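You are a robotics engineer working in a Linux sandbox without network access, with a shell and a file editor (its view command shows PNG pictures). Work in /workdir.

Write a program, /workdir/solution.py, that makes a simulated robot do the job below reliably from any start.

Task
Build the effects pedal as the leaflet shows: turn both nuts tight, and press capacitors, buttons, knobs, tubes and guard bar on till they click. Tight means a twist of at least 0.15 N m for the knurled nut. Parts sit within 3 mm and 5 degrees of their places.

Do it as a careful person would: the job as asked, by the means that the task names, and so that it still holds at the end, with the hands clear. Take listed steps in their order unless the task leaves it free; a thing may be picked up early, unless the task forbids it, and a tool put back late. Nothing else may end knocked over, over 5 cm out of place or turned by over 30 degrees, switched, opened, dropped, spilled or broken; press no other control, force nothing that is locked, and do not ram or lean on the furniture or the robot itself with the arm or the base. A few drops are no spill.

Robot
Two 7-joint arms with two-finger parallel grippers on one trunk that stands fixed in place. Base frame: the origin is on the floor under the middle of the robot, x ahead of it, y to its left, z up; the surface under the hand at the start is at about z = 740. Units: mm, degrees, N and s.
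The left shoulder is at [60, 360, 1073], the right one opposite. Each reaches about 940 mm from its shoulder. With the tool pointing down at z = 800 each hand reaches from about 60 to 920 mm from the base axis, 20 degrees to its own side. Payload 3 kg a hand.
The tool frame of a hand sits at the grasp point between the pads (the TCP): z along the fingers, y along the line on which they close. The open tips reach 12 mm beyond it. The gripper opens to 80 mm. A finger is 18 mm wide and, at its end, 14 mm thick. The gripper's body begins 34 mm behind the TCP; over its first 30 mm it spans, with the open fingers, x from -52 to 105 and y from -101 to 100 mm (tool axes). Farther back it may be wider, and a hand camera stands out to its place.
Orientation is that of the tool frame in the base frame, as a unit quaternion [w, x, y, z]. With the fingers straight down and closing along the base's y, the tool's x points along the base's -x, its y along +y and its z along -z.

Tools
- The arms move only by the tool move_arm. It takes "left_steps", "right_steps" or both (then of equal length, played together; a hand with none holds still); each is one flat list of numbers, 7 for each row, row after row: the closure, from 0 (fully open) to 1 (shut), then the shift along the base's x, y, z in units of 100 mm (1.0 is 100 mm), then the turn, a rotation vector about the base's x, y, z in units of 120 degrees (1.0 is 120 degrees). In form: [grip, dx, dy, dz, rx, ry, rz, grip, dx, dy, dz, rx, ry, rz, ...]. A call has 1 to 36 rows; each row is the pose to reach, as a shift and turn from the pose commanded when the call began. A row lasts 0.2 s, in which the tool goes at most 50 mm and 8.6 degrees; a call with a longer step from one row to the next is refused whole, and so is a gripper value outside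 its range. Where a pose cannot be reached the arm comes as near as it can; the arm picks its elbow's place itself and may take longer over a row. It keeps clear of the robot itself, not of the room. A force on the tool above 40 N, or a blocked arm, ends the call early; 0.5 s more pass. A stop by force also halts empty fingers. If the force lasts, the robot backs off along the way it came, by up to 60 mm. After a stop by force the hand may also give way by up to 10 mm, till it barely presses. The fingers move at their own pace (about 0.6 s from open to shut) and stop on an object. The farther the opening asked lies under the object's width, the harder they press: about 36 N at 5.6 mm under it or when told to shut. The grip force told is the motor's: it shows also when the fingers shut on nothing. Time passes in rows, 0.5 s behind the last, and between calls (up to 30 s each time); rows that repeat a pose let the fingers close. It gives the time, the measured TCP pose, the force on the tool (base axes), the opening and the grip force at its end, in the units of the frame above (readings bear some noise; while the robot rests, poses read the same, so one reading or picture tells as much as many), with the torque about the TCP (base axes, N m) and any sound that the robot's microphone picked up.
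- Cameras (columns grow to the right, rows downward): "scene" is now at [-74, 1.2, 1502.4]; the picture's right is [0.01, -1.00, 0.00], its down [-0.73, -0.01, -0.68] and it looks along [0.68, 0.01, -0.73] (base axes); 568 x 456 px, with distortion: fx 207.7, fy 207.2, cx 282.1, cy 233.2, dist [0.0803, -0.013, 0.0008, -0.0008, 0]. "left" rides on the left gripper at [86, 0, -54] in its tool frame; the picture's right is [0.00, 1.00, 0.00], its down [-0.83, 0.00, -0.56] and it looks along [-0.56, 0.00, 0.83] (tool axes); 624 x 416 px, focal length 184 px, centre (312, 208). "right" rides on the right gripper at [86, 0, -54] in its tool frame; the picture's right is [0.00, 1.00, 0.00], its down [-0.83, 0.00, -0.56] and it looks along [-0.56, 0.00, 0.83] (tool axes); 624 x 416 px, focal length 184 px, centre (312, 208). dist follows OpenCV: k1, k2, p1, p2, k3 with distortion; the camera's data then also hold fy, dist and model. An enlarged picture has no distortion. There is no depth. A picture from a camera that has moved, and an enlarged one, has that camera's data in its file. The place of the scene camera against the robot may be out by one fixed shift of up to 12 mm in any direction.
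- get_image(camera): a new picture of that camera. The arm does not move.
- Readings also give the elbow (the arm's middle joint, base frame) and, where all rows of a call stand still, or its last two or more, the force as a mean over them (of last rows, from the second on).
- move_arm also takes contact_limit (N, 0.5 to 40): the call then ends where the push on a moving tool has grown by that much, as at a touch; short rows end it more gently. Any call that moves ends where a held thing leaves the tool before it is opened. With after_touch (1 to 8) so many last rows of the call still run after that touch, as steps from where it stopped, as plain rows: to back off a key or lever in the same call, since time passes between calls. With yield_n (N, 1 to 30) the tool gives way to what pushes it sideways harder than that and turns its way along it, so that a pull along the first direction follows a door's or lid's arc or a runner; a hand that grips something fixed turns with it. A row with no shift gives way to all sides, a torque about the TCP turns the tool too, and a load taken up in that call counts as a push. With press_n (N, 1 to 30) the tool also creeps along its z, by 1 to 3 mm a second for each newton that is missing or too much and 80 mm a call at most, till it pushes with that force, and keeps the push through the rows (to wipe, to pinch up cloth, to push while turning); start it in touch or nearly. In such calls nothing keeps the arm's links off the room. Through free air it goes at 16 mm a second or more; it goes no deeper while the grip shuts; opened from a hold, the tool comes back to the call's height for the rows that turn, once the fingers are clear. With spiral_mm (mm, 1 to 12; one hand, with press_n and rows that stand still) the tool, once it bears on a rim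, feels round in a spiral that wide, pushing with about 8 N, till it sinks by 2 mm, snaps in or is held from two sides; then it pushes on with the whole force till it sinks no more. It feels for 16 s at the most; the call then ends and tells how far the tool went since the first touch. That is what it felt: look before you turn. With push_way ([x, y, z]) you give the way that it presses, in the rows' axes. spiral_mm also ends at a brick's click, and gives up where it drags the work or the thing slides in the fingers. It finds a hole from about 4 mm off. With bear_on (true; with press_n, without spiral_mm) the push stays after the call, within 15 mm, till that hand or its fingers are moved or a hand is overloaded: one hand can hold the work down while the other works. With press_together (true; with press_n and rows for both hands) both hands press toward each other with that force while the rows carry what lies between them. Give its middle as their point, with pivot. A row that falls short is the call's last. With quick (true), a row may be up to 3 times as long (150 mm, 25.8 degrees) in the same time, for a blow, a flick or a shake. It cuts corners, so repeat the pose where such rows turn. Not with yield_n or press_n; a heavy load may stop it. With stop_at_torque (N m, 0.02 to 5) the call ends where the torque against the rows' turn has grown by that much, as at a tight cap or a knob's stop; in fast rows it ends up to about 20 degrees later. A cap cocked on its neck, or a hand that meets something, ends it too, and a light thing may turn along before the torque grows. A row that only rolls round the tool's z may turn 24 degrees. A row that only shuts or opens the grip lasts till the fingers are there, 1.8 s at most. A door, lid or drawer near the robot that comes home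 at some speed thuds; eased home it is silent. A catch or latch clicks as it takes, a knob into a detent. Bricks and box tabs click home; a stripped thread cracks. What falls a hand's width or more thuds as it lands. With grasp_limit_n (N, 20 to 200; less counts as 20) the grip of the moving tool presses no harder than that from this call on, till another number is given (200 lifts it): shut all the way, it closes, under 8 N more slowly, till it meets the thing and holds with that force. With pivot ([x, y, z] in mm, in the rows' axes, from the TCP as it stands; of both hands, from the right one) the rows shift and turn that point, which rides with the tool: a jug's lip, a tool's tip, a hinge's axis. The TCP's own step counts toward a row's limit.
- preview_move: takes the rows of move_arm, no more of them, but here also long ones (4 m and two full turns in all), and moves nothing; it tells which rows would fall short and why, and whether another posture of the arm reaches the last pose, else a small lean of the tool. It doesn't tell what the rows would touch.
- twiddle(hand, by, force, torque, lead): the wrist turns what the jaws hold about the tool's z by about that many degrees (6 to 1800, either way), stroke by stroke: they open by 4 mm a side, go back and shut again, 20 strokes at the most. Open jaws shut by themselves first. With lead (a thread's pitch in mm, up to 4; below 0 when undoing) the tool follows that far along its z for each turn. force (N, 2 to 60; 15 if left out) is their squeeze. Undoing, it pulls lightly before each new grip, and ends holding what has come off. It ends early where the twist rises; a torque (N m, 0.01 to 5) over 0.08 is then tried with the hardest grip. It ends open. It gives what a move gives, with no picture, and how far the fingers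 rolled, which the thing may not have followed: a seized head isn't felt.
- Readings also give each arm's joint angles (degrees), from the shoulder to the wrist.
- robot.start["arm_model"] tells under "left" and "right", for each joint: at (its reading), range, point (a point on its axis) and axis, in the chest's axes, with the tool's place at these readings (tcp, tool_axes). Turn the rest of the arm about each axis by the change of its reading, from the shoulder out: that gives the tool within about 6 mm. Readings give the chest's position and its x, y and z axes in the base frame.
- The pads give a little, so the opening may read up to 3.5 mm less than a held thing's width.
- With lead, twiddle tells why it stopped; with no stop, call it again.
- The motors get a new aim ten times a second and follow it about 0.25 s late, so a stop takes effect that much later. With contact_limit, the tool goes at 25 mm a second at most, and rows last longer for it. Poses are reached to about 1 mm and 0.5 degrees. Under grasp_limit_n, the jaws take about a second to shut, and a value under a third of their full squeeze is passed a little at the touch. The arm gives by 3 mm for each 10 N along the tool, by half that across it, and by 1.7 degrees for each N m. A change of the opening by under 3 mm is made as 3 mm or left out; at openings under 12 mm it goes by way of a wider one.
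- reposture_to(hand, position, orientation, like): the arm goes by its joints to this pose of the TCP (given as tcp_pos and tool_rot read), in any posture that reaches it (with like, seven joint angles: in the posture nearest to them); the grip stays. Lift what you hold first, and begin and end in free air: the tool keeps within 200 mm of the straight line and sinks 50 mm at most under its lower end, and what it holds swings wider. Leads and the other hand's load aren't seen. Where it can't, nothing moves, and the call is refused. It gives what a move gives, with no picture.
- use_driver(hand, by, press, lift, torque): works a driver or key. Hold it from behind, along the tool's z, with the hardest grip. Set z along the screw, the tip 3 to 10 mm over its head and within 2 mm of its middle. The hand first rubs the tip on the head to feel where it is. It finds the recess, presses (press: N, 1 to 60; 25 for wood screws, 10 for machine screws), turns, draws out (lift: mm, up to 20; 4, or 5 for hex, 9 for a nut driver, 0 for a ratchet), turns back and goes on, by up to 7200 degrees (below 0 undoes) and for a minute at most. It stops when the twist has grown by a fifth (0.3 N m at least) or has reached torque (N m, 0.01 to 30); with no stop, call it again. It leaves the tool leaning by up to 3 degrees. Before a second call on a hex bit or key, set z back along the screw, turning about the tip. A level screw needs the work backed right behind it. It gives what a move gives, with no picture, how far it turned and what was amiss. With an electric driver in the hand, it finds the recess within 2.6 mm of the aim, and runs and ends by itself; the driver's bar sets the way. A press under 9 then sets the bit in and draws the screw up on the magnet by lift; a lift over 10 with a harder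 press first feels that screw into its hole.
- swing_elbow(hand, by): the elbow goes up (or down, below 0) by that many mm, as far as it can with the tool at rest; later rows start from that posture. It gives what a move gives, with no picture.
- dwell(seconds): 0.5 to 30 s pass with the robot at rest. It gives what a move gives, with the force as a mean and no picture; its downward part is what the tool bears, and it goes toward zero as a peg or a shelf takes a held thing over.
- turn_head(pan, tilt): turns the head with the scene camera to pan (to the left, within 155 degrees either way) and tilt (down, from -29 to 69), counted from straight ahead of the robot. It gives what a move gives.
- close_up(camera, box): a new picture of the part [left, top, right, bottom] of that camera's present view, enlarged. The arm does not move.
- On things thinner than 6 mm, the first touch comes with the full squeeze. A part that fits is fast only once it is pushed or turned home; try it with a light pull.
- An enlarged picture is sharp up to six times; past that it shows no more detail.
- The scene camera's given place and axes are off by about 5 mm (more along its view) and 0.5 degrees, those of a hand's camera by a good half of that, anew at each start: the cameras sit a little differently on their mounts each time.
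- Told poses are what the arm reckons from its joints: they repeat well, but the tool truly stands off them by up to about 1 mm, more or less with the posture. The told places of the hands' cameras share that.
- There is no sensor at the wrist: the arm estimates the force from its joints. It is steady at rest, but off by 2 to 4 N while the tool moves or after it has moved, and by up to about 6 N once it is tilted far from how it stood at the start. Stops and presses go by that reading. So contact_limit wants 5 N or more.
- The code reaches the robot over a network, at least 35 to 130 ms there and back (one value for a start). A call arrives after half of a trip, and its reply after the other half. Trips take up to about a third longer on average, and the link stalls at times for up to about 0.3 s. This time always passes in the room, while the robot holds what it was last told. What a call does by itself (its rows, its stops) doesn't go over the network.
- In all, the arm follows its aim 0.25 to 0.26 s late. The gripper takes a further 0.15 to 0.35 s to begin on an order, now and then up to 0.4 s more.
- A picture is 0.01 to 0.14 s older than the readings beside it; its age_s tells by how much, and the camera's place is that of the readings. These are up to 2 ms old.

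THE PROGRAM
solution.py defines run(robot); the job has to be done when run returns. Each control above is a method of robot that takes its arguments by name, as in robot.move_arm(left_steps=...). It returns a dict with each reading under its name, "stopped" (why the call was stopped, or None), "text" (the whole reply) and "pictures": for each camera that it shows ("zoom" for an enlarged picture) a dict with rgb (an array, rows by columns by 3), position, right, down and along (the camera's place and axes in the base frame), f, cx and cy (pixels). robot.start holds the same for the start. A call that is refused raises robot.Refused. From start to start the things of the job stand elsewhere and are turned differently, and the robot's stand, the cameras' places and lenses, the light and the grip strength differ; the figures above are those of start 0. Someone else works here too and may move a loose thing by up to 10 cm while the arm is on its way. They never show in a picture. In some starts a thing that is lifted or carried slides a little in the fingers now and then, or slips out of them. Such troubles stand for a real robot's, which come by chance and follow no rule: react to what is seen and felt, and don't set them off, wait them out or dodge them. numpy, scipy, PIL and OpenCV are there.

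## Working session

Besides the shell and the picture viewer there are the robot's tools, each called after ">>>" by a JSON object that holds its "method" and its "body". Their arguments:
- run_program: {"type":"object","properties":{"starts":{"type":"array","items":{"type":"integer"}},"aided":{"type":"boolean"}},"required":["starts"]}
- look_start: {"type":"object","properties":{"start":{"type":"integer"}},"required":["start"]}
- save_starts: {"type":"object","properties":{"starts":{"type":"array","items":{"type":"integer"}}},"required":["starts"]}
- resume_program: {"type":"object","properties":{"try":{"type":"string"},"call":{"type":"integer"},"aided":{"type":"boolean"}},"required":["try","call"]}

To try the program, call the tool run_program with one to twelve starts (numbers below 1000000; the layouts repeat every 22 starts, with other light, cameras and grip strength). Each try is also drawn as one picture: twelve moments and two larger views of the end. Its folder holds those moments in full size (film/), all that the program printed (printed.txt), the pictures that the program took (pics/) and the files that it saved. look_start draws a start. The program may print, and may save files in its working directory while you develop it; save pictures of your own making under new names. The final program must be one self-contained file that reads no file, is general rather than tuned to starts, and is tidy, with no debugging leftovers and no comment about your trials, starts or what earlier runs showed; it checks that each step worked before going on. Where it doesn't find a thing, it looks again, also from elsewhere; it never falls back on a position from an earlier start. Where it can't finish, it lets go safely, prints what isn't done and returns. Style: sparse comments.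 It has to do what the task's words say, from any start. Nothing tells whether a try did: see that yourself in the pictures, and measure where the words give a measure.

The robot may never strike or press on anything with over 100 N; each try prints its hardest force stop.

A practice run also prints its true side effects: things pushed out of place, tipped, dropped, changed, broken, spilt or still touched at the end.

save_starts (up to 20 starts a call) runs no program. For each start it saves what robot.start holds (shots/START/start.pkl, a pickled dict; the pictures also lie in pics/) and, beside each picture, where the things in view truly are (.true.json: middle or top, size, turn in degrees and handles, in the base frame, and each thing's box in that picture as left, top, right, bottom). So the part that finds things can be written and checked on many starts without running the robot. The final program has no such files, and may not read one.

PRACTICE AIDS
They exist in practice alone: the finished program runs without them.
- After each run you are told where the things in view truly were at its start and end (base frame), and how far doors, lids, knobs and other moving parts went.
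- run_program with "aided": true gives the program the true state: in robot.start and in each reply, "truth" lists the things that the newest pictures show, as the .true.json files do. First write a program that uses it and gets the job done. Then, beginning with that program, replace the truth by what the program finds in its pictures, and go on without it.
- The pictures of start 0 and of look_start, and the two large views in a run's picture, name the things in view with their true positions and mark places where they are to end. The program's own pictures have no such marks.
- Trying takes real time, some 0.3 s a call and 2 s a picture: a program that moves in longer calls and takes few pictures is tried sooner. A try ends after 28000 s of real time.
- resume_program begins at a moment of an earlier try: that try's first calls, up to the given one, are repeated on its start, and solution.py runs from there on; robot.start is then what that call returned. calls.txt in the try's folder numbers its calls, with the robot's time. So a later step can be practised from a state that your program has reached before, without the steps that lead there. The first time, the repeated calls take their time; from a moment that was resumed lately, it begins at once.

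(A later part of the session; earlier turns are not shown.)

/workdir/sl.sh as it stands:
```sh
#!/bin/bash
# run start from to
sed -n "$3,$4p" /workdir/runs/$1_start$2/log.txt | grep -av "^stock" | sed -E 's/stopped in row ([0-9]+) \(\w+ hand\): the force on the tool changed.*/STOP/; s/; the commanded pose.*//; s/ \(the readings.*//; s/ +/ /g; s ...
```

```bash
cd /workdir; for s in 35 54; do n=$(grep -an "NOT DONE nut" runs/022_start$s/log.txt | cut -d: -f1); ./sl.sh 022 $s $((n-22)) $((n+22)) 230 | grep -av "^ \.[0-9]* move"; echo; done
```

```text
 .433 twid r [719.2,-61.1,813.5] F [2.2,0.2,-1.3] w 36.0 j [19,50,5,81,-6,48,0] {'by': 480,'lead': 1,'torque': 0.3} fingers rolled: 480.0 strokes: 4
nut above [-0.9 0. 0.9] 36.0
 .435 twid r [718.8,-62.2,814.2] F [2.1,0.7,-1.3] w 36.6 j [36,51,-15,81,15,50,108] {'by': 480,'lead': 1,'torque': 0.3} fingers rolled: 480.0 strokes: 4
nut above [-1.3 -1.1 1.6] 36.6
 .437 twid r [718.8,-61.2,813.8] F [2.8,-0.7,-1.9] w 36.0 j [27,50,-4,80,3,50,53] {'by': 480,'lead': 1,'torque': 0.3} fingers rolled: 480.0 strokes: 4
nut above [-1.3 -0.1 1.2] 36.0
 .439 twid r [718.2,-61.3,813.9] F [1.7,-0.7,-1.8] w 35.0 j [18,50,7,80,-7,50,-2] {'by': 480,'lead': 1,'torque': 0.3} fingers rolled: 480.0 strokes: 5
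nut above [-1.9 -0.2 1.3] 35.0
 .441 twid r [716.8,-60.4,813.7] F [2.6,-0.8,-1.0] w 36.6 j [35,50,-14,81,14,50,104] {'by': 480,'lead': 1,'torque': 0.3} fingers rolled: 480.0 strokes: 5
nut above [-3.3 0.7 1.1] 36.6
 .443 twid r [716.3,-60.9,813.6] F [2.9,-0.3,-1.2] w 34.7 j [27,49,-3,82,2,49,49] {'by': 480,'lead': 1,'torque': 0.3} fingers rolled: 480.0 strokes: 4
nut above [-3.8 0.2 1. ] 34.7
pedal [91] 0.81 0.96 [-1.2 -1.5 0.1 0. 0.1 -1.8] z 0.31
member nut 0.94 1.0 [-0.1 -0. 0.3 0. -0.6 0. ]
NOT DONE nut TRUE d [-0. -0.6 -0.5] tilt 0 yaw -63.0 t 1058.8
pedal [92] 0.78 0.79 [-0.1 -0.2 -0.2 -0. -0. 0.1] z 0.13
 .453 twid r [717.0,-61.6,812.1] F [3.1,-0.8,-1.9] w 36.9 j [30,49,-7,82,7,47,66] {'by': 480,'lead': 1,'torque': 0.3} fingers rolled: 480.0 strokes: 6
nut above [ 0.1 -0. 1. ] 36.9
 .455 twid r [715.4,-62.6,811.7] F [3.7,0.3,-0.8] w 35.0 j [21,49,4,84,-4,46,11] {'by': 480,'lead': 1,'torque': 0.3} fingers rolled: 480.0 strokes: 4
nut above [-1.5 -1. 0.6] 35.0
 .457 twid r [715.5,-63.0,812.3] F [3.6,0.0,-1.2] w 36.6 j [30,49,-6,83,6,47,65] {'by': 480,'lead': 1,'torque': 0.3} fingers rolled: 240.0 strokes: 5 stopped: the twist at the wrist rose to the torque asked for
nut above [-1.4 -1.4 1.2] 36.6
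pedal [93] 0.78 0.94 [-0.8 -1.6 0.2 0.1 0. -1.2] z 0.34
member nut 0.95 1.0 [-0.1 0. 0.4 -0.3 -0.4 0. ]
DONE nut TRUE d [-0.1 -0.5 -0.5] tilt 0 yaw -68.0 t 1200.1
see nut [94] 0.93 [ 876.6 -298.1 754.3] [ 3.8 -3. -7.1 6.9 -87.9 0.3] tilt 0.19 TRUE d [-0.6 -0.9 -0.3] tilt 0 yaw 174.0
marks 1.0 [0. 0. 1.]

 .393 twid r [721.9,38.8,813.0] F [0.8,-0.8,-0.5] w 36.1 j [24,61,10,61,-11,58,0] {'by': 480,'lead': 1,'torque': 0.3} fingers rolled: 480.0 strokes: 4
nut above [-0.7 0. 0.6] 36.1
 .395 twid r [721.5,38.6,813.7] F [0.3,-0.4,0.1] w 34.7 j [20,61,17,61,-19,58,-56] {'by': 480,'lead': 1,'torque': 0.3} fingers rolled: 480.0 strokes: 5
nut above [-1.1 -0.2 1.3] 34.7
 .397 twid r [720.5,39.3,814.1] F [0.4,0.0,-0.6] w 36.1 j [33,60,-2,62,1,56,54] {'by': 480,'lead': 1,'torque': 0.3} fingers rolled: 480.0 strokes: 4
nut above [-2.1 0.5 1.7] 36.1
 .399 twid r [720.0,39.1,813.9] F [0.7,0.0,0.2] w 36.7 j [27,60,6,62,-8,57,-1] {'by': 480,'lead': 1,'torque': 0.3} fingers rolled: 480.0 strokes: 4
nut above [-2.6 0.3 1.5] 36.7
 .401 twid r [720.3,39.3,813.3] F [0.7,-1.0,1.0] w 33.9 j [21,61,16,62,-18,57,-57] {'by': 480,'lead': 1,'torque': 0.3} fingers rolled: 480.0 strokes: 5
nut above [-2.3 0.5 0.9] 33.9
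 .403 twid r [720.8,38.9,814.1] F [0.7,-0.7,0.2] w 35.8 j [33,59,-3,63,1,56,54] {'by': 480,'lead': 1,'torque': 0.3} fingers rolled: 480.0 strokes: 4
nut above [-1.8 0.1 1.7] 35.8
pedal [74] 0.79 0.96 [ 0.1 -0.3 -0.1 0. -0. -2.3] z 0.13
member nut 0.94 1.0 [-0.3 -0.3 0.2 -0. -0.6 0. ]
NOT DONE nut TRUE d [-0.5 -0.2 -0.1] tilt 0 yaw 148.0 t 956.1
pedal [75] 0.73 0.95 [ 0.5 -0.2 -0.1 -0. 0.1 -0.1] z 0.03
 .414 twid l [719.2,38.9,813.4] F [0.2,0.6,0.5] w 36.4 j [13,53,16,78,-17,51,-102] {'by': 480,'lead': 1,'torque': 0.3} fingers rolled: 480.0 strokes: 6
nut above [-1.8 -0.1 2.6] 36.4
 .416 twid l [717.8,39.5,812.5] F [-0.9,0.3,0.5] w 35.3 j [19,52,9,78,-10,51,-45] {'by': 480,'lead': 1,'torque': 0.3} fingers rolled: 480.0 strokes: 5
nut above [-3.2 0.5 1.7] 35.3
 .418 twid l [717.4,38.5,813.3] F [0.5,0.8,0.2] w 36.4 j [20,52,7,78,-8,51,-32] {'by': 480,'lead': 1,'torque': 0.3} fingers rolled: 164.0 strokes: 5 stopped: the twist at the wrist rose to the torque asked for
nut above [-3.6 -0.5 2.5] 36.4
pedal [76] 0.77 0.98 [-2.2 -1.2 0.1 0. 0. -1.9] z 0.1
member nut 0.93 1.0 [-0.2 -0. 1.1 -0.6 -0.1 0. ]
DONE nut TRUE d [-0.2 -0.1 -0.1] tilt 0 yaw 142.0 t 1099.1
see nut [77] 0.76 [567.4 50.7 754.2] [ 0.5 -1. 0.1 1. 1. 0. ] tilt 0.22 TRUE d [-0.4 0.3 -0.2] tilt 0 yaw 19.0
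```

```bash
cd /workdir; for d in runs/022_start* runs/021_start*; do echo -n "$(basename $d): "; grep -a "twid\|DONE nut" $d/log.txt | sed -E 's/.*fingers rolled: ([0-9]+).* strokes: ([0-9]+) stopped.*/\1*\/\2/; s/.*fingers rolled: ([0-9]+).* strokes: ([0-9]+).*/\1\/\2/; s/NOT DONE.*/!!/; s/DONE.*/|/' | tr '\n' ' '; echo; done; n=$(grep -an "NOT DONE nut" runs/022_start35/log.txt | cut -d: -f1); ./sl.sh 022 35 $((n-150)) $((n-20)) 200 | grep -a "nut" | cut -c1-90
```

```text
022_start34: 324*/4 | 363*/4 | 
022_start35: 480/4 480/4 480/4 480/5 480/5 480/4 !! 480/6 480/4 240*/5 | 480/6 480/5 480/6 480/5 139*/5 | 
022_start36: 144*/4 | 278*/5 | 
022_start37: 265*/4 | 185*/3 | 
022_start38: 308*/4 | 480/4 218*/4 | 
022_start39: 129*/3 | 171*/4 | 
022_start40: 328*/6 | 480/6 31*/2 | 
022_start41: 149*/3 | 338*/4 | 
022_start42: 268*/4 | 127*/3 | 
022_start43: 480/5 480/4 480/4 214*/5 | 174*/3 | 
022_start54: 480/4 480/5 480/4 480/4 480/5 480/4 !! 480/6 480/5 164*/5 | 210*/3 | 
022_start76: 314*/4 | 480/4 430*/6 | 
021_start22: 141*/3 | 165*/3 | 
021_start23: 128*/3 | 195*/4 | 
021_start24: 328*/4 | 131*/3 | 
021_start25: 289*/5 | 373*/4 | 
021_start26: 94*/4 | 301*/4 | 
021_start27: 144*/3 | 195*/3 | 
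021_start28: 480/4 93*/3 | 480/4 263*/7 | 
021_start29: 155*/3 | 480/5 480/7 434/7 420*/8 | 
021_start30: 127*/3 | 289*/5 | 
021_start31: 104*/4 | 95*/4 | 
021_start32: 480/4 480/5 480/4 480/4 315*/5 | 141*/4 | 
021_start33: 337*/4 | 480/4 74*/2 | 
see nut [82] 0.81 [ 888.5 -134.2 754.3] [ 1.7 0.1 0.1 0.4 -1.1 0. ] tilt 0.27 TRUE d [-0.5
PLAN nut [ 888.5 -134.2 754.3] None t 556.8
CARRY nut ('right',6.9,34,24) to [624.5 -34.7 754.3]
see nut [83] 0.83 [ 888.8 -133.7 754.3] [ 0.4 0.5 0. 0.2 -0.2 -0. ] tilt 0.04 TRUE d [-0.8
pick nut right short -0.62 [ 0.2 0.4 0.6 0.3 -0.1 -0.1]
load 84 nut 1.0 0.74 [ 0.1 -0. -0.8 0. 0.2 -0. ] TRUE d [-0. -0.5 -1.4] tilt 0 yaw -97.0
see nut [85] 0.67 [624.2 -34.1 754.4] [-0.1 0.4 -0.5 -0. 0.2 0. ] tilt 0.09 TRUE d [-0.2 -
PLAN nut [624.2 -34.1 754.4] ('right',2.0,34) t 585.8
see nut [86] 0.76 [624.3 -34.4 754.5] [ 0.2 -0.3 0.1 0. 0.1 0. ] tilt 0.16 TRUE d [-0.3 -0
pick nut right short -0.68 [-0.4 -0.1 0.7 0. -0.4 0.1]
load 88 nut 0.89 0.71 [-0.7 -0. -0.2 -0. 0.1 0. ] TRUE d [ 0.8 -1.9 -0.8] tilt 0 yaw -52.0
load 89 nut 0.91 0.71 [-0.1 -0. 0. -0. 0.1 0. ] TRUE d [ 0. -2.4 -0. ] tilt 0 yaw -51.0
lower nut [0.4 0.4 5.9] False aim [0.2 0.6]
nut stroke 260.16 22.0 [-0.1 -0.3 0.7] [ 1.8 -0.2 -0.4]
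nut stroke 259.98 21.7 [-0.3 -0.2 1.4] [ 1.2 -1.9 3.2]
nut stroke 258.6 22.6 [-0.4 0. 0.9] [ 1.6 -0.1 -0.9]
nut stroke 259.53 23.2 [-0.4 -0.4 0.8] [-1.8 0.8 0.1]
nut stroke 259.99 21.7 [ 0. -0.8 1.5] [ 1.3 -2. -0.5]
nut stroke 259.96 22.6 [-0.1 -0.3 1.2] [-1.6 -1.4 0.2]
nut stroke 259.82 23.2 [-0.2 -0.1 1.1] [-2.9 -1.5 2. ]
nut stroke 231.45 22.9 [ 0.3 -0.4 1.1] [-2.4 -1.9 0.1]
```

```bash
cd /workdir; for d in 022_start35 022_start54 022_start43 021_start32 021_start29 022_start34 022_start41 022_start42; do echo "$d: "; grep -a "twid\|DONE nut\|^nut stroke\|^lower nut" runs/$d/log.txt | sed -E 's/.*fingers rolled: ([0-9]+).* strokes: ([0-9]+) stopped.*/\1*\/\2/; s/.*fingers rolled: ([0-9]+).* strokes: ([0-9]+).*/\1\/\2/; s/NOT DONE.*/!!/; s/DONE.*/\n/; s/nut stroke [0-9.]+ ([0-9.]+).*/\1/; s/lower nut (\[.*\]) False.*/\1/' | tr '\n' ' ' | sed 's/  */ /g'; echo; done; grep -a -B3 -A12 '"twiddle"\|twiddle' runs/022_start35/calls.txt | head -40 | cut -c1-200
```

```text
022_start35: 
[0.4 0.4 5.9] 22.0 21.7 22.6 23.2 21.7 22.6 23.2 22.9 480/4 480/4 480/4 480/5 480/5 480/4 !! 480/6 480/4 240*/5 [-0.1 -0.5 6.3] 21.7 22.0 21.7 21.7 22.6 23.2 21.7 22.6 480/6 480/5 480/6 480/5 139*/5 
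022_start54: 
[0.2 0.1 6.1] 23.5 21.8 21.8 21.8 21.8 22.7 23.2 22.7 480/4 480/5 480/4 480/4 480/5 480/4 !! 480/6 480/5 164*/5 [ 0.3 -0.8 6.3] 21.8 21.8 22.7 23.2 21.8 21.8 21.8 22.7 210*/3 
022_start43: 
[0.1 0.6 6.1] 21.7 22.0 21.7 21.7 21.7 21.7 21.7 22.8 480/5 480/4 480/4 214*/5 [0.2 1. 6. ] 23.4 21.7 21.7 21.7 21.7 21.7 21.7 21.7 174*/3 
021_start32: 
[0. 1. 6.1] 23.4 22.0 22.0 22.7 23.4 23.0 22.0 22.3 480/4 480/5 480/4 480/4 315*/5 [ 0.5 -0.5 6.6] 22.0 22.7 23.4 23.0 22.0 22.7 23.4 21.6 141*/4 
021_start29: 
[-0.7 0.6 6.2] 21.8 21.8 21.8 22.4 23.1 21.8 21.8 21.8 155*/3 [0.3 0.7 5.9] 23.5 21.8 21.8 22.4 23.1 23.1 21.8 21.8 480/5 480/7 434/7 420*/8 
022_start34: 
[-0. 0.6 6. ] 21.8 21.8 21.8 22.4 23.4 21.8 21.4 22.4 324*/4 [-0. -0.6 6.6] 21.8 21.8 21.8 21.8 22.4 23.4 22.8 21.4 363*/4 
022_start41: 
[-0.8 -1.7 6. ] 21.9 21.9 21.9 21.9 21.9 21.9 21.9 21.6 149*/3 [ 0. -0.7 6. ] 21.9 21.9 21.9 21.9 21.9 21.9 21.6 21.6 338*/4 
022_start42: 
[0. 0.3 6.6] 21.8 21.8 22.8 23.2 23.2 21.8 21.8 22.4 268*/4 [ 0.5 -0.1 6.5] 22.6 23.2 23.2 21.8 22.6 23.2 23.2 21.6 127*/3 
430 780.9 s move_arm
431 782.5 s move_arm
432 783.4 s move_arm
433 828.7 s twiddle
434 829.7 s move_arm
435 866.6 s twiddle
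436 867.6 s move_arm
437 912.9 s twiddle
438 913.9 s move_arm
439 966.4 s twiddle
440 967.4 s move_arm
441 1010.5 s twiddle
442 1011.5 s move_arm
443 1056.6 s twiddle
444 1058.8 s move_arm
445 1058.8 s close_up
446 1063.3 s move_arm
447 1063.3 s close_up
448 1064.6 s move_arm
449 1065.6 s move_arm
450 1066.6 s move_arm
451 1069.0 s move_arm
452 1069.9 s move_arm
453 1113.6 s twiddle
454 1114.6 s move_arm
455 1158.6 s twiddle
456 1159.6 s move_arm
457 1197.9 s twiddle
458 1200.1 s move_arm
459 1200.2 s close_up
460 1204.3 s move_arm
461 1204.4 s close_up
462 1209.2 s move_arm
463 1209.3 s close_up
464 1210.3 s move_arm
465 1211.5 s move_arm
466 1212.5 s move_arm
467 1213.5 s move_arm
468 1215.1 s move_arm
469 1216.7 s move_arm
```

```bash
cd /workdir; cat > dev/x_nut_resume.py <<'EOF'
import numpy as np
def run(robot):
    def show(tag):
        r = robot.close_up(camera="right", box=[200, 150, 424, 300])
        T = r.get("truth") or []
        print(tag, [(t['name'][:6], np.round(t['centre'], 1).tolist(), t['yaw']) for t in T if ('nut' in t['name'] and t['centre'][2] > 790) or 'base' in t['name']])
    def tw(**k):
        r = robot.twiddle(hand="right", **k)
        print(k, [l for l in r['text'].split('\n') if l.startswith(('fingers', 'strokes', 'stopped', 'heard'))], r['right_moment'], r['right_tcp_pos'], r['right_joint angles'][6], r['t'])
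        show('  ')
    show('start')
    for k in range(3):
        tw(by=480, lead=1, torque=0.3)
    tw(by=120, lead=1, torque=0.3)
    tw(by=120, lead=1, torque=0.3, force=22)
    tw(by=120, lead=1, torque=0.3, force=22)
    tw(by=60, lead=1, torque=0.3, force=30)
    tw(by=60, lead=1, torque=0.3, force=15)
    tw(by=30, lead=1, torque=0.3, force=60)
EOF
cp dev/x_nut_resume.py solution.py
```

```text
(no output)
```

>>> {"method": "resume_program", "body": {"try": "022_start35", "call": 432, "aided": true}}

```text
start 35: the program ran to its end; ended at 1015 s after 19 calls; force stops 0; side effects: none; picture: runs/024_start35/film.png
truly, at the start (base frame, mm): circuit board middle [654.0, 142.0, 770.0], turned -170.0 degrees; transformer middle [681.0, -207.0, 761.0], turned -1.0 degrees; pedal cover middle [786.0, 276.0, 772.0], turned 170.0 degrees; blue capacitor middle [753.0, 109.0, 756.0], turned 93.0 degrees; blue capacitor middle [588.0, -96.0, 756.0], turned -33.0 degrees; knurled nut middle [876.0, -299.0, 754.0], turned 174.0 degrees; knurled nut middle [888.0, -135.0, 754.0], turned -127.0 degrees; foot button middle [569.0, -3.0, 756.0], turned -128.0 degrees; foot button middle [756.0, -235.0, 756.0], turned 153.0 degrees; cream knob middle [551.0, -160.0, 749.0], turned 86.0 degrees; yellow knob middle [711.0, -257.0, 757.0], turned -146.0 degrees; teal knob middle [645.0, -128.0, 757.0], turned -164.0 degrees; amplifier tube middle [785.0, -124.0, 759.0], turned -136.0 degrees; amplifier tube middle [862.0, -57.0, 759.0], turned -58.0 degrees; guard bar middle [840.0, -240.0, 783.0], turned -90.0 degrees; pedal base middle [755.0, -10.0, 783.0], turned -90.0 degrees
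truly, at the end (base frame, mm): circuit board middle [781.0, -11.0, 787.0], turned -91.0 degrees; transformer middle [721.0, -11.0, 772.0], turned 89.0 degrees; pedal cover middle [755.0, -11.0, 778.0], turned -91.0 degrees; blue capacitor middle [794.0, -65.0, 779.0], turned 109.0 degrees; blue capacitor middle [796.0, 41.0, 779.0], turned -125.0 degrees; knurled nut middle [876.0, -299.0, 754.0], turned 174.0 degrees; knurled nut middle [718.0, -62.0, 802.0], turned -66.0 degrees; foot button middle [569.0, -3.0, 756.0], turned -128.0 degrees; foot button middle [756.0, -235.0, 756.0], turned 153.0 degrees; cream knob middle [551.0, -160.0, 749.0], turned 86.0 degrees; yellow knob middle [711.0, -257.0, 757.0], turned -146.0 degrees; teal knob middle [645.0, -128.0, 757.0], turned -164.0 degrees; amplifier tube middle [786.0, -124.0, 759.0], turned -136.0 degrees; amplifier tube middle [624.0, 42.0, 759.0], turned 64.0 degrees; guard bar middle [840.0, -240.0, 783.0], turned -90.0 degrees; pedal base middle [755.0, -11.0, 783.0], turned -91.0 degrees
start [('knurle', [720.0, -62.0, 802.0], 66.0), ('pedal ', [756.0, -10.0, 783.0], -90.0)]
{'by': 480, 'lead': 1, 'torque': 0.3} ['fingers rolled: 199.0', 'strokes: 3', 'stopped: the twist at the wrist rose to the torque asked for'] [0.08, 0.07, 0.14] [719.6, -61.6, 813.7] 16.6 809.5
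   [('knurle', [720.0, -62.0, 802.0], -56.0), ('pedal ', [756.0, -10.0, 783.0], -90.0)]
{'by': 480, 'lead': 1, 'torque': 0.3} ['fingers rolled: 480.0', 'strokes: 5'] [0.1, 0.15, 0.23] [719.4, -61.0, 814.1] -37.7 855.3
   [('knurle', [720.0, -62.0, 802.0], -57.0), ('pedal ', [756.0, -10.0, 783.0], -90.0)]
{'by': 480, 'lead': 1, 'torque': 0.3} ['fingers rolled: 480.0', 'strokes: 4'] [0.04, 0.09, -0.12] [718.1, -60.9, 813.5] 70.0 892.5
   [('knurle', [719.0, -62.0, 802.0], -59.0), ('pedal ', [756.0, -10.0, 783.0], -91.0)]
{'by': 120, 'lead': 1, 'torque': 0.3} ['fingers rolled: 94.0', 'strokes: 3', 'stopped: the twist at the wrist rose to the torque asked for'] [0.03, 0.44, 0.36] [718.4, -61.6, 813.9] 59.7 917.2
   [('knurle', [719.0, -62.0, 802.0], -61.0), ('pedal ', [755.0, -10.0, 783.0], -91.0)]
{'by': 120, 'lead': 1, 'torque': 0.3, 'force': 22} ['fingers rolled: 120.0', 'strokes: 2'] [0.12, 0.24, -0.05] [718.3, -61.4, 813.7] 59.7 934.5
   [('knurle', [719.0, -62.0, 802.0], -61.0), ('pedal ', [755.0, -10.0, 783.0], -91.0)]
{'by': 120, 'lead': 1, 'torque': 0.3, 'force': 22} ['fingers rolled: 120.0', 'strokes: 3'] [-0.02, 0.51, 0.09] [718.0, -61.3, 814.0] 62.2 959.1
   [('knurle', [719.0, -62.0, 802.0], -62.0), ('pedal ', [755.0, -10.0, 783.0], -91.0)]
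{'by': 60, 'lead': 1, 'torque': 0.3, 'force': 30} ['fingers rolled: 60.0', 'strokes: 3'] [-0.15, 0.35, 0.18] [718.1, -61.9, 814.3] 62.4 987.4
   [('knurle', [718.0, -62.0, 802.0], -63.0), ('pedal ', [755.0, -11.0, 783.0], -91.0)]
{'by': 60, 'lead': 1, 'torque': 0.3, 'force': 15} ['fingers rolled: 60.0', 'strokes: 2'] [0.07, 0.27, -0.11] [718.4, -62.3, 814.5] 61.1 1002.2
   [('knurle', [718.0, -62.0, 802.0], -63.0), ('pedal ', [755.0, -11.0, 783.0], -91.0)]
{'by': 30, 'lead': 1, 'torque': 0.3, 'force': 60} ['fingers rolled: 2.0', 'strokes: 2', 'stopped: the twist at the wrist rose to the torque asked for'] [-0.08, 0.08, 0.01] [718.4, -62.4, 814.7] 65.9 1014.8
   [('knurle', [718.0, -62.0, 802.0], -66.0), ('pedal ', [755.0, -11.0, 783.0], -91.0)]
```

```bash
cd /workdir; cat > dev/x_nut_resume.py <<'EOF'
import numpy as np
def run(robot):
    def show():
        r = robot.close_up(camera="right", box=[200, 150, 424, 300])
        T = r.get("truth") or []
        return [t['yaw'] for t in T if ('nut' in t['name'] and t['centre'][2] > 790) or 'base' in t['name']]
    def tw(**k):
        r = robot.twiddle(hand="right", lead=1, **k)
        print(list(k.values()), [l[-22:] for l in r['text'].split('\n') if l.startswith(('fingers', 'stopped', 'heard'))], show())
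    print(show())
    tw(by=100, force=3)
    for f in (3, 3, 6, 6, 10, 10, 15, 15, 22, 22, 30):
        tw(by=40, force=f)
    tw(by=12, force=60, torque=0.3)
    tw(by=12, force=60, torque=0.3)
    tw(by=12, force=60, torque=0.3)
    tw(by=12, force=60, torque=0.3)
EOF
cp dev/x_nut_resume.py solution.py
```

```text
(no output)
```

>>> {"method": "resume_program", "body": {"try": "022_start35", "call": 432, "aided": true}}

```text
start 35: the program ran to its end; ended at 1082 s after 33 calls; force stops 0; side effects: none; picture: runs/025_start35/film.png
truly, at the start (base frame, mm): circuit board middle [654.0, 142.0, 770.0], turned -170.0 degrees; transformer middle [681.0, -207.0, 761.0], turned -1.0 degrees; pedal cover middle [786.0, 276.0, 772.0], turned 170.0 degrees; blue capacitor middle [753.0, 109.0, 756.0], turned 93.0 degrees; blue capacitor middle [588.0, -96.0, 756.0], turned -33.0 degrees; knurled nut middle [876.0, -299.0, 754.0], turned 174.0 degrees; knurled nut middle [888.0, -135.0, 754.0], turned -127.0 degrees; foot button middle [569.0, -3.0, 756.0], turned -128.0 degrees; foot button middle [756.0, -235.0, 756.0], turned 153.0 degrees; cream knob middle [551.0, -160.0, 749.0], turned 86.0 degrees; yellow knob middle [711.0, -257.0, 757.0], turned -146.0 degrees; teal knob middle [645.0, -128.0, 757.0], turned -164.0 degrees; amplifier tube middle [785.0, -124.0, 759.0], turned -136.0 degrees; amplifier tube middle [862.0, -57.0, 759.0], turned -58.0 degrees; guard bar middle [840.0, -240.0, 783.0], turned -90.0 degrees; pedal base middle [755.0, -10.0, 783.0], turned -90.0 degrees
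truly, at the end (base frame, mm): circuit board middle [781.0, -12.0, 787.0], turned -90.0 degrees; pedal cover middle [755.0, -12.0, 778.0], turned -90.0 degrees; knurled nut middle [876.0, -299.0, 754.0], turned 174.0 degrees; knurled nut middle [718.0, -63.0, 802.0], turned -66.0 degrees; foot button middle [569.0, -3.0, 756.0], turned -128.0 degrees; foot button middle [756.0, -235.0, 756.0], turned 153.0 degrees; cream knob middle [551.0, -160.0, 749.0], turned 86.0 degrees; yellow knob middle [711.0, -257.0, 757.0], turned -146.0 degrees; teal knob middle [645.0, -128.0, 757.0], turned -164.0 degrees; amplifier tube middle [786.0, -124.0, 759.0], turned -136.0 degrees; amplifier tube middle [624.0, 42.0, 759.0], turned 64.0 degrees; guard bar middle [840.0, -240.0, 783.0], turned -90.0 degrees; pedal base middle [755.0, -12.0, 783.0], turned -90.0 degrees; pedal kit board middle [735.0, -10.0, 749.0], turned -90.0 degrees; leaflet middle [1052.0, 10.0, 873.0], turned -88.0 degrees
[66.0, -90.0]
[100, 3] ['fingers rolled: 100.0'] [-35.0, -90.0]
[40, 3] ['fingers rolled: 40.0'] [-56.0, -90.0]
[40, 3] ['fingers rolled: 40.0'] [-56.0, -90.0]
[40, 6] ['fingers rolled: 21.0', 'lip, at about 0.46 N m'] [-60.0, -90.0]
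[40, 6] ['fingers rolled: 40.0'] [-61.0, -90.0]
[40, 10] ['fingers rolled: 40.0'] [-61.0, -90.0]
[40, 10] ['fingers rolled: 40.0'] [-61.0, -90.0]
[40, 15] ['fingers rolled: 40.0'] [-65.0, -90.0]
[40, 15] ['fingers rolled: 40.0'] [-65.0, -90.0]
[40, 22] ['fingers rolled: 40.0'] [-66.0, -90.0]
[40, 22] ['fingers rolled: 40.0'] [-66.0, -90.0]
[40, 30] ['fingers rolled: 27.0', 'lip, at about 0.45 N m'] [-66.0, -90.0]
[12, 60, 0.3] ['fingers rolled: 12.0'] [-67.0, -90.0]
[12, 60, 0.3] ['fingers rolled: 12.0'] [-67.0, -90.0]
[12, 60, 0.3] ['fingers rolled: 12.0'] [-67.0, -90.0]
[12, 60, 0.3] ['fingers rolled: 12.0'] [-66.0, -90.0]
```

```bash
cd /workdir; cat > dev/x_nut_resume.py <<'EOF'
import numpy as np
def run(robot):
    def show():
        r = robot.close_up(camera="right", box=[200, 150, 424, 300])
        T = r.get("truth") or []
        return [t['yaw'] for t in T if ('nut' in t['name'] and t['centre'][2] > 790) or 'base' in t['name']]
    r = robot.twiddle(hand="right", lead=1, by=100, force=3)
    print(r['text'][-600:])
    print(show())
    r = robot.move_arm(right_steps=[1, 0, 0, 0, 0, 0, 0] * 4)
    out = []
    for k, d in enumerate([-4] * 3 + [-1.5] * 22 + [1.5] * 16):
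        r = robot.move_arm(right_steps=[1, 0, 0, 0, 0, 0, d / 120] * 4)
        print(r['right_joint angles'][6], r['right_moment'][2], r['right_width'], r['right_grip_force'], *show(), '|', end=' ')
EOF
cp dev/x_nut_resume.py solution.py
```

```text
(no output)
```

>>> {"method": "resume_program", "body": {"try": "022_start35", "call": 432, "aided": true}}

```text
start 35: the program ran to its end; ended at 861 s after 85 calls; force stops 0; side effects: fuzz nut1 is still touched; picture: runs/026_start35/film.png
truly, at the start (base frame, mm): circuit board middle [654.0, 142.0, 770.0], turned -170.0 degrees; transformer middle [681.0, -207.0, 761.0], turned -1.0 degrees; pedal cover middle [786.0, 276.0, 772.0], turned 170.0 degrees; blue capacitor middle [753.0, 109.0, 756.0], turned 93.0 degrees; blue capacitor middle [588.0, -96.0, 756.0], turned -33.0 degrees; knurled nut middle [876.0, -299.0, 754.0], turned 174.0 degrees; knurled nut middle [888.0, -135.0, 754.0], turned -127.0 degrees; foot button middle [569.0, -3.0, 756.0], turned -128.0 degrees; foot button middle [756.0, -235.0, 756.0], turned 153.0 degrees; cream knob middle [551.0, -160.0, 749.0], turned 86.0 degrees; yellow knob middle [711.0, -257.0, 757.0], turned -146.0 degrees; teal knob middle [645.0, -128.0, 757.0], turned -164.0 degrees; amplifier tube middle [785.0, -124.0, 759.0], turned -136.0 degrees; amplifier tube middle [862.0, -57.0, 759.0], turned -58.0 degrees; guard bar middle [840.0, -240.0, 783.0], turned -90.0 degrees; pedal base middle [755.0, -10.0, 783.0], turned -90.0 degrees
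truly, at the end (base frame, mm): circuit board middle [783.0, -10.0, 787.0], turned -90.0 degrees; pedal cover middle [756.0, -10.0, 778.0], turned -90.0 degrees; knurled nut middle [876.0, -299.0, 754.0], turned 174.0 degrees; knurled nut middle [720.0, -62.0, 802.0], turned -28.0 degrees; foot button middle [569.0, -3.0, 756.0], turned -128.0 degrees; foot button middle [756.0, -235.0, 756.0], turned 153.0 degrees; cream knob middle [551.0, -160.0, 749.0], turned 86.0 degrees; yellow knob middle [711.0, -257.0, 757.0], turned -146.0 degrees; teal knob middle [645.0, -128.0, 757.0], turned -164.0 degrees; amplifier tube middle [786.0, -124.0, 759.0], turned -136.0 degrees; amplifier tube middle [624.0, 42.0, 759.0], turned 64.0 degrees; guard bar middle [840.0, -240.0, 783.0], turned -90.0 degrees; pedal base middle [756.0, -10.0, 783.0], turned -90.0 degrees; pedal kit board middle [735.0, -10.0, 749.0], turned -90.0 degrees; leaflet middle [1052.0, 10.0, 873.0], turned -88.0 degrees
rce: 0.1
left_joint angles: [8.0, 5.0, -30.3, 129.3, 3.3, 46.4, -24.6]
left_elbow: [162.9, 388.2, 1382.3]
right_tcp_pos: [720.0, -61.1, 813.2]
right_tool_rot: [-0.001, 0.593, 0.806, 0.0]
right_contact_force: [1.7, -0.9, -0.1]
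right_mean force: [2.08, -0.76, -0.17]
right_moment: [-0.01, 0.12, 0.04]
right_width: 36.0
right_grip_force: 0.0
right_joint angles: [34.5, 50.8, -13.0, 81.5, 13.4, 49.3, 90.0]
right_elbow: [313.9, -208.0, 1209.9]
chest position: [-0.0, 0.2, 1073.1]
chest axes: [[1.0, 0.0, 0.0], [0.0, 1.0, 0.0], [0.0, 0.0, 1.0]]
head pan, tilt: [1.0, 43.9]
fingers rolled: 100.0
strokes: 2
[-34.0, -90.0]
93.4 0.24 22.6 34.9 -38.0 -90.0 | 96.9 0.28 22.6 34.7 -42.0 -90.0 | 100.5 0.16 22.6 35.1 -46.0 -90.0 | 101.8 0.19 22.6 34.5 -47.0 -90.0 | 103.1 0.21 22.6 34.7 -48.0 -90.0 | 104.6 0.24 22.6 35.2 -50.0 -90.0 | 105.8 0.24 22.6 35.3 -51.0 -90.0 | 107.3 0.25 22.6 35.0 -53.0 -90.0 | 108.5 0.15 22.6 34.8 -54.0 -90.0 | 110.0 0.19 22.6 35.3 -55.0 -90.0 | 111.4 0.18 22.6 34.7 -56.0 -90.0 | 112.6 0.25 22.9 34.5 -56.0 -90.0 | 114.0 0.24 22.9 34.9 -56.0 -90.0 | 115.4 0.32 22.9 35.3 -56.0 -90.0 | 116.7 0.18 22.9 35.5 -56.0 -90.0 | 116.7 0.19 22.9 34.8 -56.0 -90.0 | 117.2 0.05 22.9 34.9 -56.0 -90.0 | 118.5 0.07 22.6 34.5 -56.0 -90.0 | 118.7 0.1 22.6 34.9 -56.0 -90.0 | 118.6 0.05 22.6 34.7 -56.0 -90.0 | 118.6 0.03 22.3 35.0 -56.0 -90.0 | 118.5 -0.01 22.3 35.3 -56.0 -90.0 | 118.7 -0.01 22.3 34.8 -56.0 -90.0 | 118.6 -0.14 22.0 35.0 -56.0 -90.0 | 118.7 0.05 21.7 35.0 -56.0 -90.0 | 117.6 0.02 21.7 35.0 -55.0 -90.0 | 115.9 0.02 21.7 35.0 -53.0 -90.0 | 114.7 -0.03 21.7 35.2 -51.0 -90.0 | 113.1 -0.1 21.7 35.1 -50.0 -90.0 | 111.8 -0.14 21.7 35.4 -48.0 -90.0 | 110.3 -0.11 21.7 34.9 -47.0 -90.0 | 108.9 -0.05 21.7 34.8 -45.0 -90.0 | 107.4 -0.11 21.7 34.7 -43.0 -90.0 | 106.2 -0.2 21.7 34.9 -42.0 -90.0 | 104.7 -0.17 21.7 35.2 -40.0 -90.0 | 103.1 -0.11 21.7 34.9 -38.0 -90.0 | 101.5 -0.13 21.4 34.8 -35.0 -90.0 | 100.4 -0.12 21.4 34.9 -34.0 -90.0 | 99.1 -0.01 21.4 35.6 -32.0 -90.0 | 97.9 -0.04 21.4 35.1 -30.0 -90.0 | 96.5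 -0.01 21.4 34.6 -28.0 -90.0 |
```

```bash
cd /workdir; cat > dev/x_nut_resume.py <<'EOF'
import numpy as np
def run(robot):
    def show():
        r = robot.close_up(camera="right", box=[200, 150, 424, 300])
        T = r.get("truth") or []
        return [t['yaw'] for t in T if ('nut' in t['name'] and t['centre'][2] > 790) or 'base' in t['name']]
    r = robot.twiddle(hand="right", lead=1, by=100, force=3)
    r = robot.move_arm(right_steps=[v for k in range(1, 7) for v in (0.55, 0, 0, 0, 0, 0, 15 * k / 120)])
    print(show())
    r = robot.move_arm(right_steps=[1, 0, 0, 0, 0, 0, 0] * 4)
    for k, d in enumerate([-4] * 3 + [-2] * 28 + [2] * 22):
        r = robot.move_arm(right_steps=[1, 0, 0, 0, 0, 0, d / 120] * 4)
        print(r['right_joint angles'][6], r['right_moment'][2], r['right_width'], *[int(v) for v in show()], *[l for l in r['text'].split('\n') if 'heard' in l], '|', end=' ')
EOF
cp dev/x_nut_resume.py solution.py
```

```text
(no output)
```

>>> {"method": "resume_program", "body": {"try": "022_start35", "call": 432, "aided": true}}

```text
start 35: the program ran to its end; ended at 880 s after 110 calls; force stops 0; side effects: fuzz nut1 is still touched; picture: runs/027_start35/film.png
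truly, at the start (base frame, mm): circuit board middle [654.0, 142.0, 770.0], turned -170.0 degrees; transformer middle [681.0, -207.0, 761.0], turned -1.0 degrees; pedal cover middle [786.0, 276.0, 772.0], turned 170.0 degrees; blue capacitor middle [753.0, 109.0, 756.0], turned 93.0 degrees; blue capacitor middle [588.0, -96.0, 756.0], turned -33.0 degrees; knurled nut middle [876.0, -299.0, 754.0], turned 174.0 degrees; knurled nut middle [888.0, -135.0, 754.0], turned -127.0 degrees; foot button middle [569.0, -3.0, 756.0], turned -128.0 degrees; foot button middle [756.0, -235.0, 756.0], turned 153.0 degrees; cream knob middle [551.0, -160.0, 749.0], turned 86.0 degrees; yellow knob middle [711.0, -257.0, 757.0], turned -146.0 degrees; teal knob middle [645.0, -128.0, 757.0], turned -164.0 degrees; amplifier tube middle [785.0, -124.0, 759.0], turned -136.0 degrees; amplifier tube middle [862.0, -57.0, 759.0], turned -58.0 degrees; guard bar middle [840.0, -240.0, 783.0], turned -90.0 degrees; pedal base middle [755.0, -10.0, 783.0], turned -90.0 degrees
truly, at the end (base frame, mm): circuit board middle [782.0, -11.0, 787.0], turned -90.0 degrees; pedal cover middle [756.0, -10.0, 778.0], turned -90.0 degrees; knurled nut middle [876.0, -299.0, 754.0], turned 174.0 degrees; knurled nut middle [720.0, -62.0, 802.0], turned -31.0 degrees; foot button middle [569.0, -3.0, 756.0], turned -128.0 degrees; foot button middle [756.0, -235.0, 756.0], turned 153.0 degrees; cream knob middle [551.0, -160.0, 749.0], turned 86.0 degrees; yellow knob middle [711.0, -257.0, 757.0], turned -146.0 degrees; teal knob middle [645.0, -128.0, 757.0], turned -164.0 degrees; amplifier tube middle [786.0, -124.0, 759.0], turned -136.0 degrees; amplifier tube middle [624.0, 42.0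, 759.0], turned 64.0 degrees; guard bar middle [840.0, -240.0, 783.0], turned -90.0 degrees; pedal base middle [756.0, -10.0, 783.0], turned -90.0 degrees; pedal kit board middle [735.0, -10.0, 749.0], turned -90.0 degrees; leaflet middle [1052.0, 10.0, 873.0], turned -88.0 degrees
[-34.0, -90.0]
12.3 0.31 22.6 -38 -90 | 15.7 0.29 22.6 -42 -90 | 19.5 0.29 22.6 -46 -90 | 21.2 0.28 22.6 -48 -90 | 22.9 0.22 22.6 -50 -90 | 24.6 0.11 22.6 -51 -90 | 26.6 0.31 22.6 -54 -90 | 28.2 0.25 22.6 -55 -90 | 30.2 0.1 22.9 -55 -90 | 31.8 0.17 22.9 -55 -90 | 33.9 0.15 22.9 -55 -90 | 35.6 0.06 22.9 -56 -90 | 37.6 0.17 22.9 -56 -90 | 39.4 0.12 22.6 -56 -90 | 41.4 0.04 22.6 -56 -90 | 43.2 -0.16 22.3 -56 -90 | 44.9 -0.16 22.3 -56 -90 | 46.7 -0.13 22.0 -56 -90 | 48.6 -0.02 21.7 -55 -90 | 50.3 -0.08 21.7 -55 -90 | 51.9 0.11 21.4 -55 -90 | 53.6 0.23 21.4 -55 -90 | 55.3 0.24 21.4 -56 -90 | 57.0 0.27 21.4 -57 -90 | 58.6 0.26 21.4 -58 -90 | 60.8 0.26 21.4 -60 -90 | 62.2 0.23 21.4 -61 -90 | 64.1 0.25 21.4 -63 -90 | 65.9 0.32 21.7 -65 -90 | 67.8 0.3 21.7 -65 -90 | 69.4 0.17 22.0 -65 -90 | 68.2 0.1 21.7 -65 -90 | 66.2 0.17 21.4 -65 -90 | 64.7 0.03 21.4 -65 -90 | 63.0 -0.12 21.4 -65 -90 | 61.5 -0.28 21.4 -65 -90 | 59.6 -0.25 21.4 -64 -90 | 57.9 -0.4 21.4 -63 -90 | 55.9 -0.27 21.4 -60 -90 | 54.1 -0.13 21.4 -58 -90 | 52.4 -0.21 21.4 -56 -90 | 50.4 -0.18 21.4 -54 -90 | 48.7 -0.17 21.4 -52 -90 | 47.0 -0.06 21.4 -50 -90 | 45.0 0.01 21.4 -48 -90 | 43.3 0.03 21.4 -46 -90 | 41.4 0.07 21.4 -44 -90 | 39.6 0.01 21.4 -42 -90 | 37.7 0.03 21.4 -40 -90 | 35.9 0.04 21.4 -38 -90 | 34.3 0.16 21.4 -36 -90 | 32.4 0.06 21.4 -34 -90 | 30.6 0.04 21.4 -31 -90 |
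```

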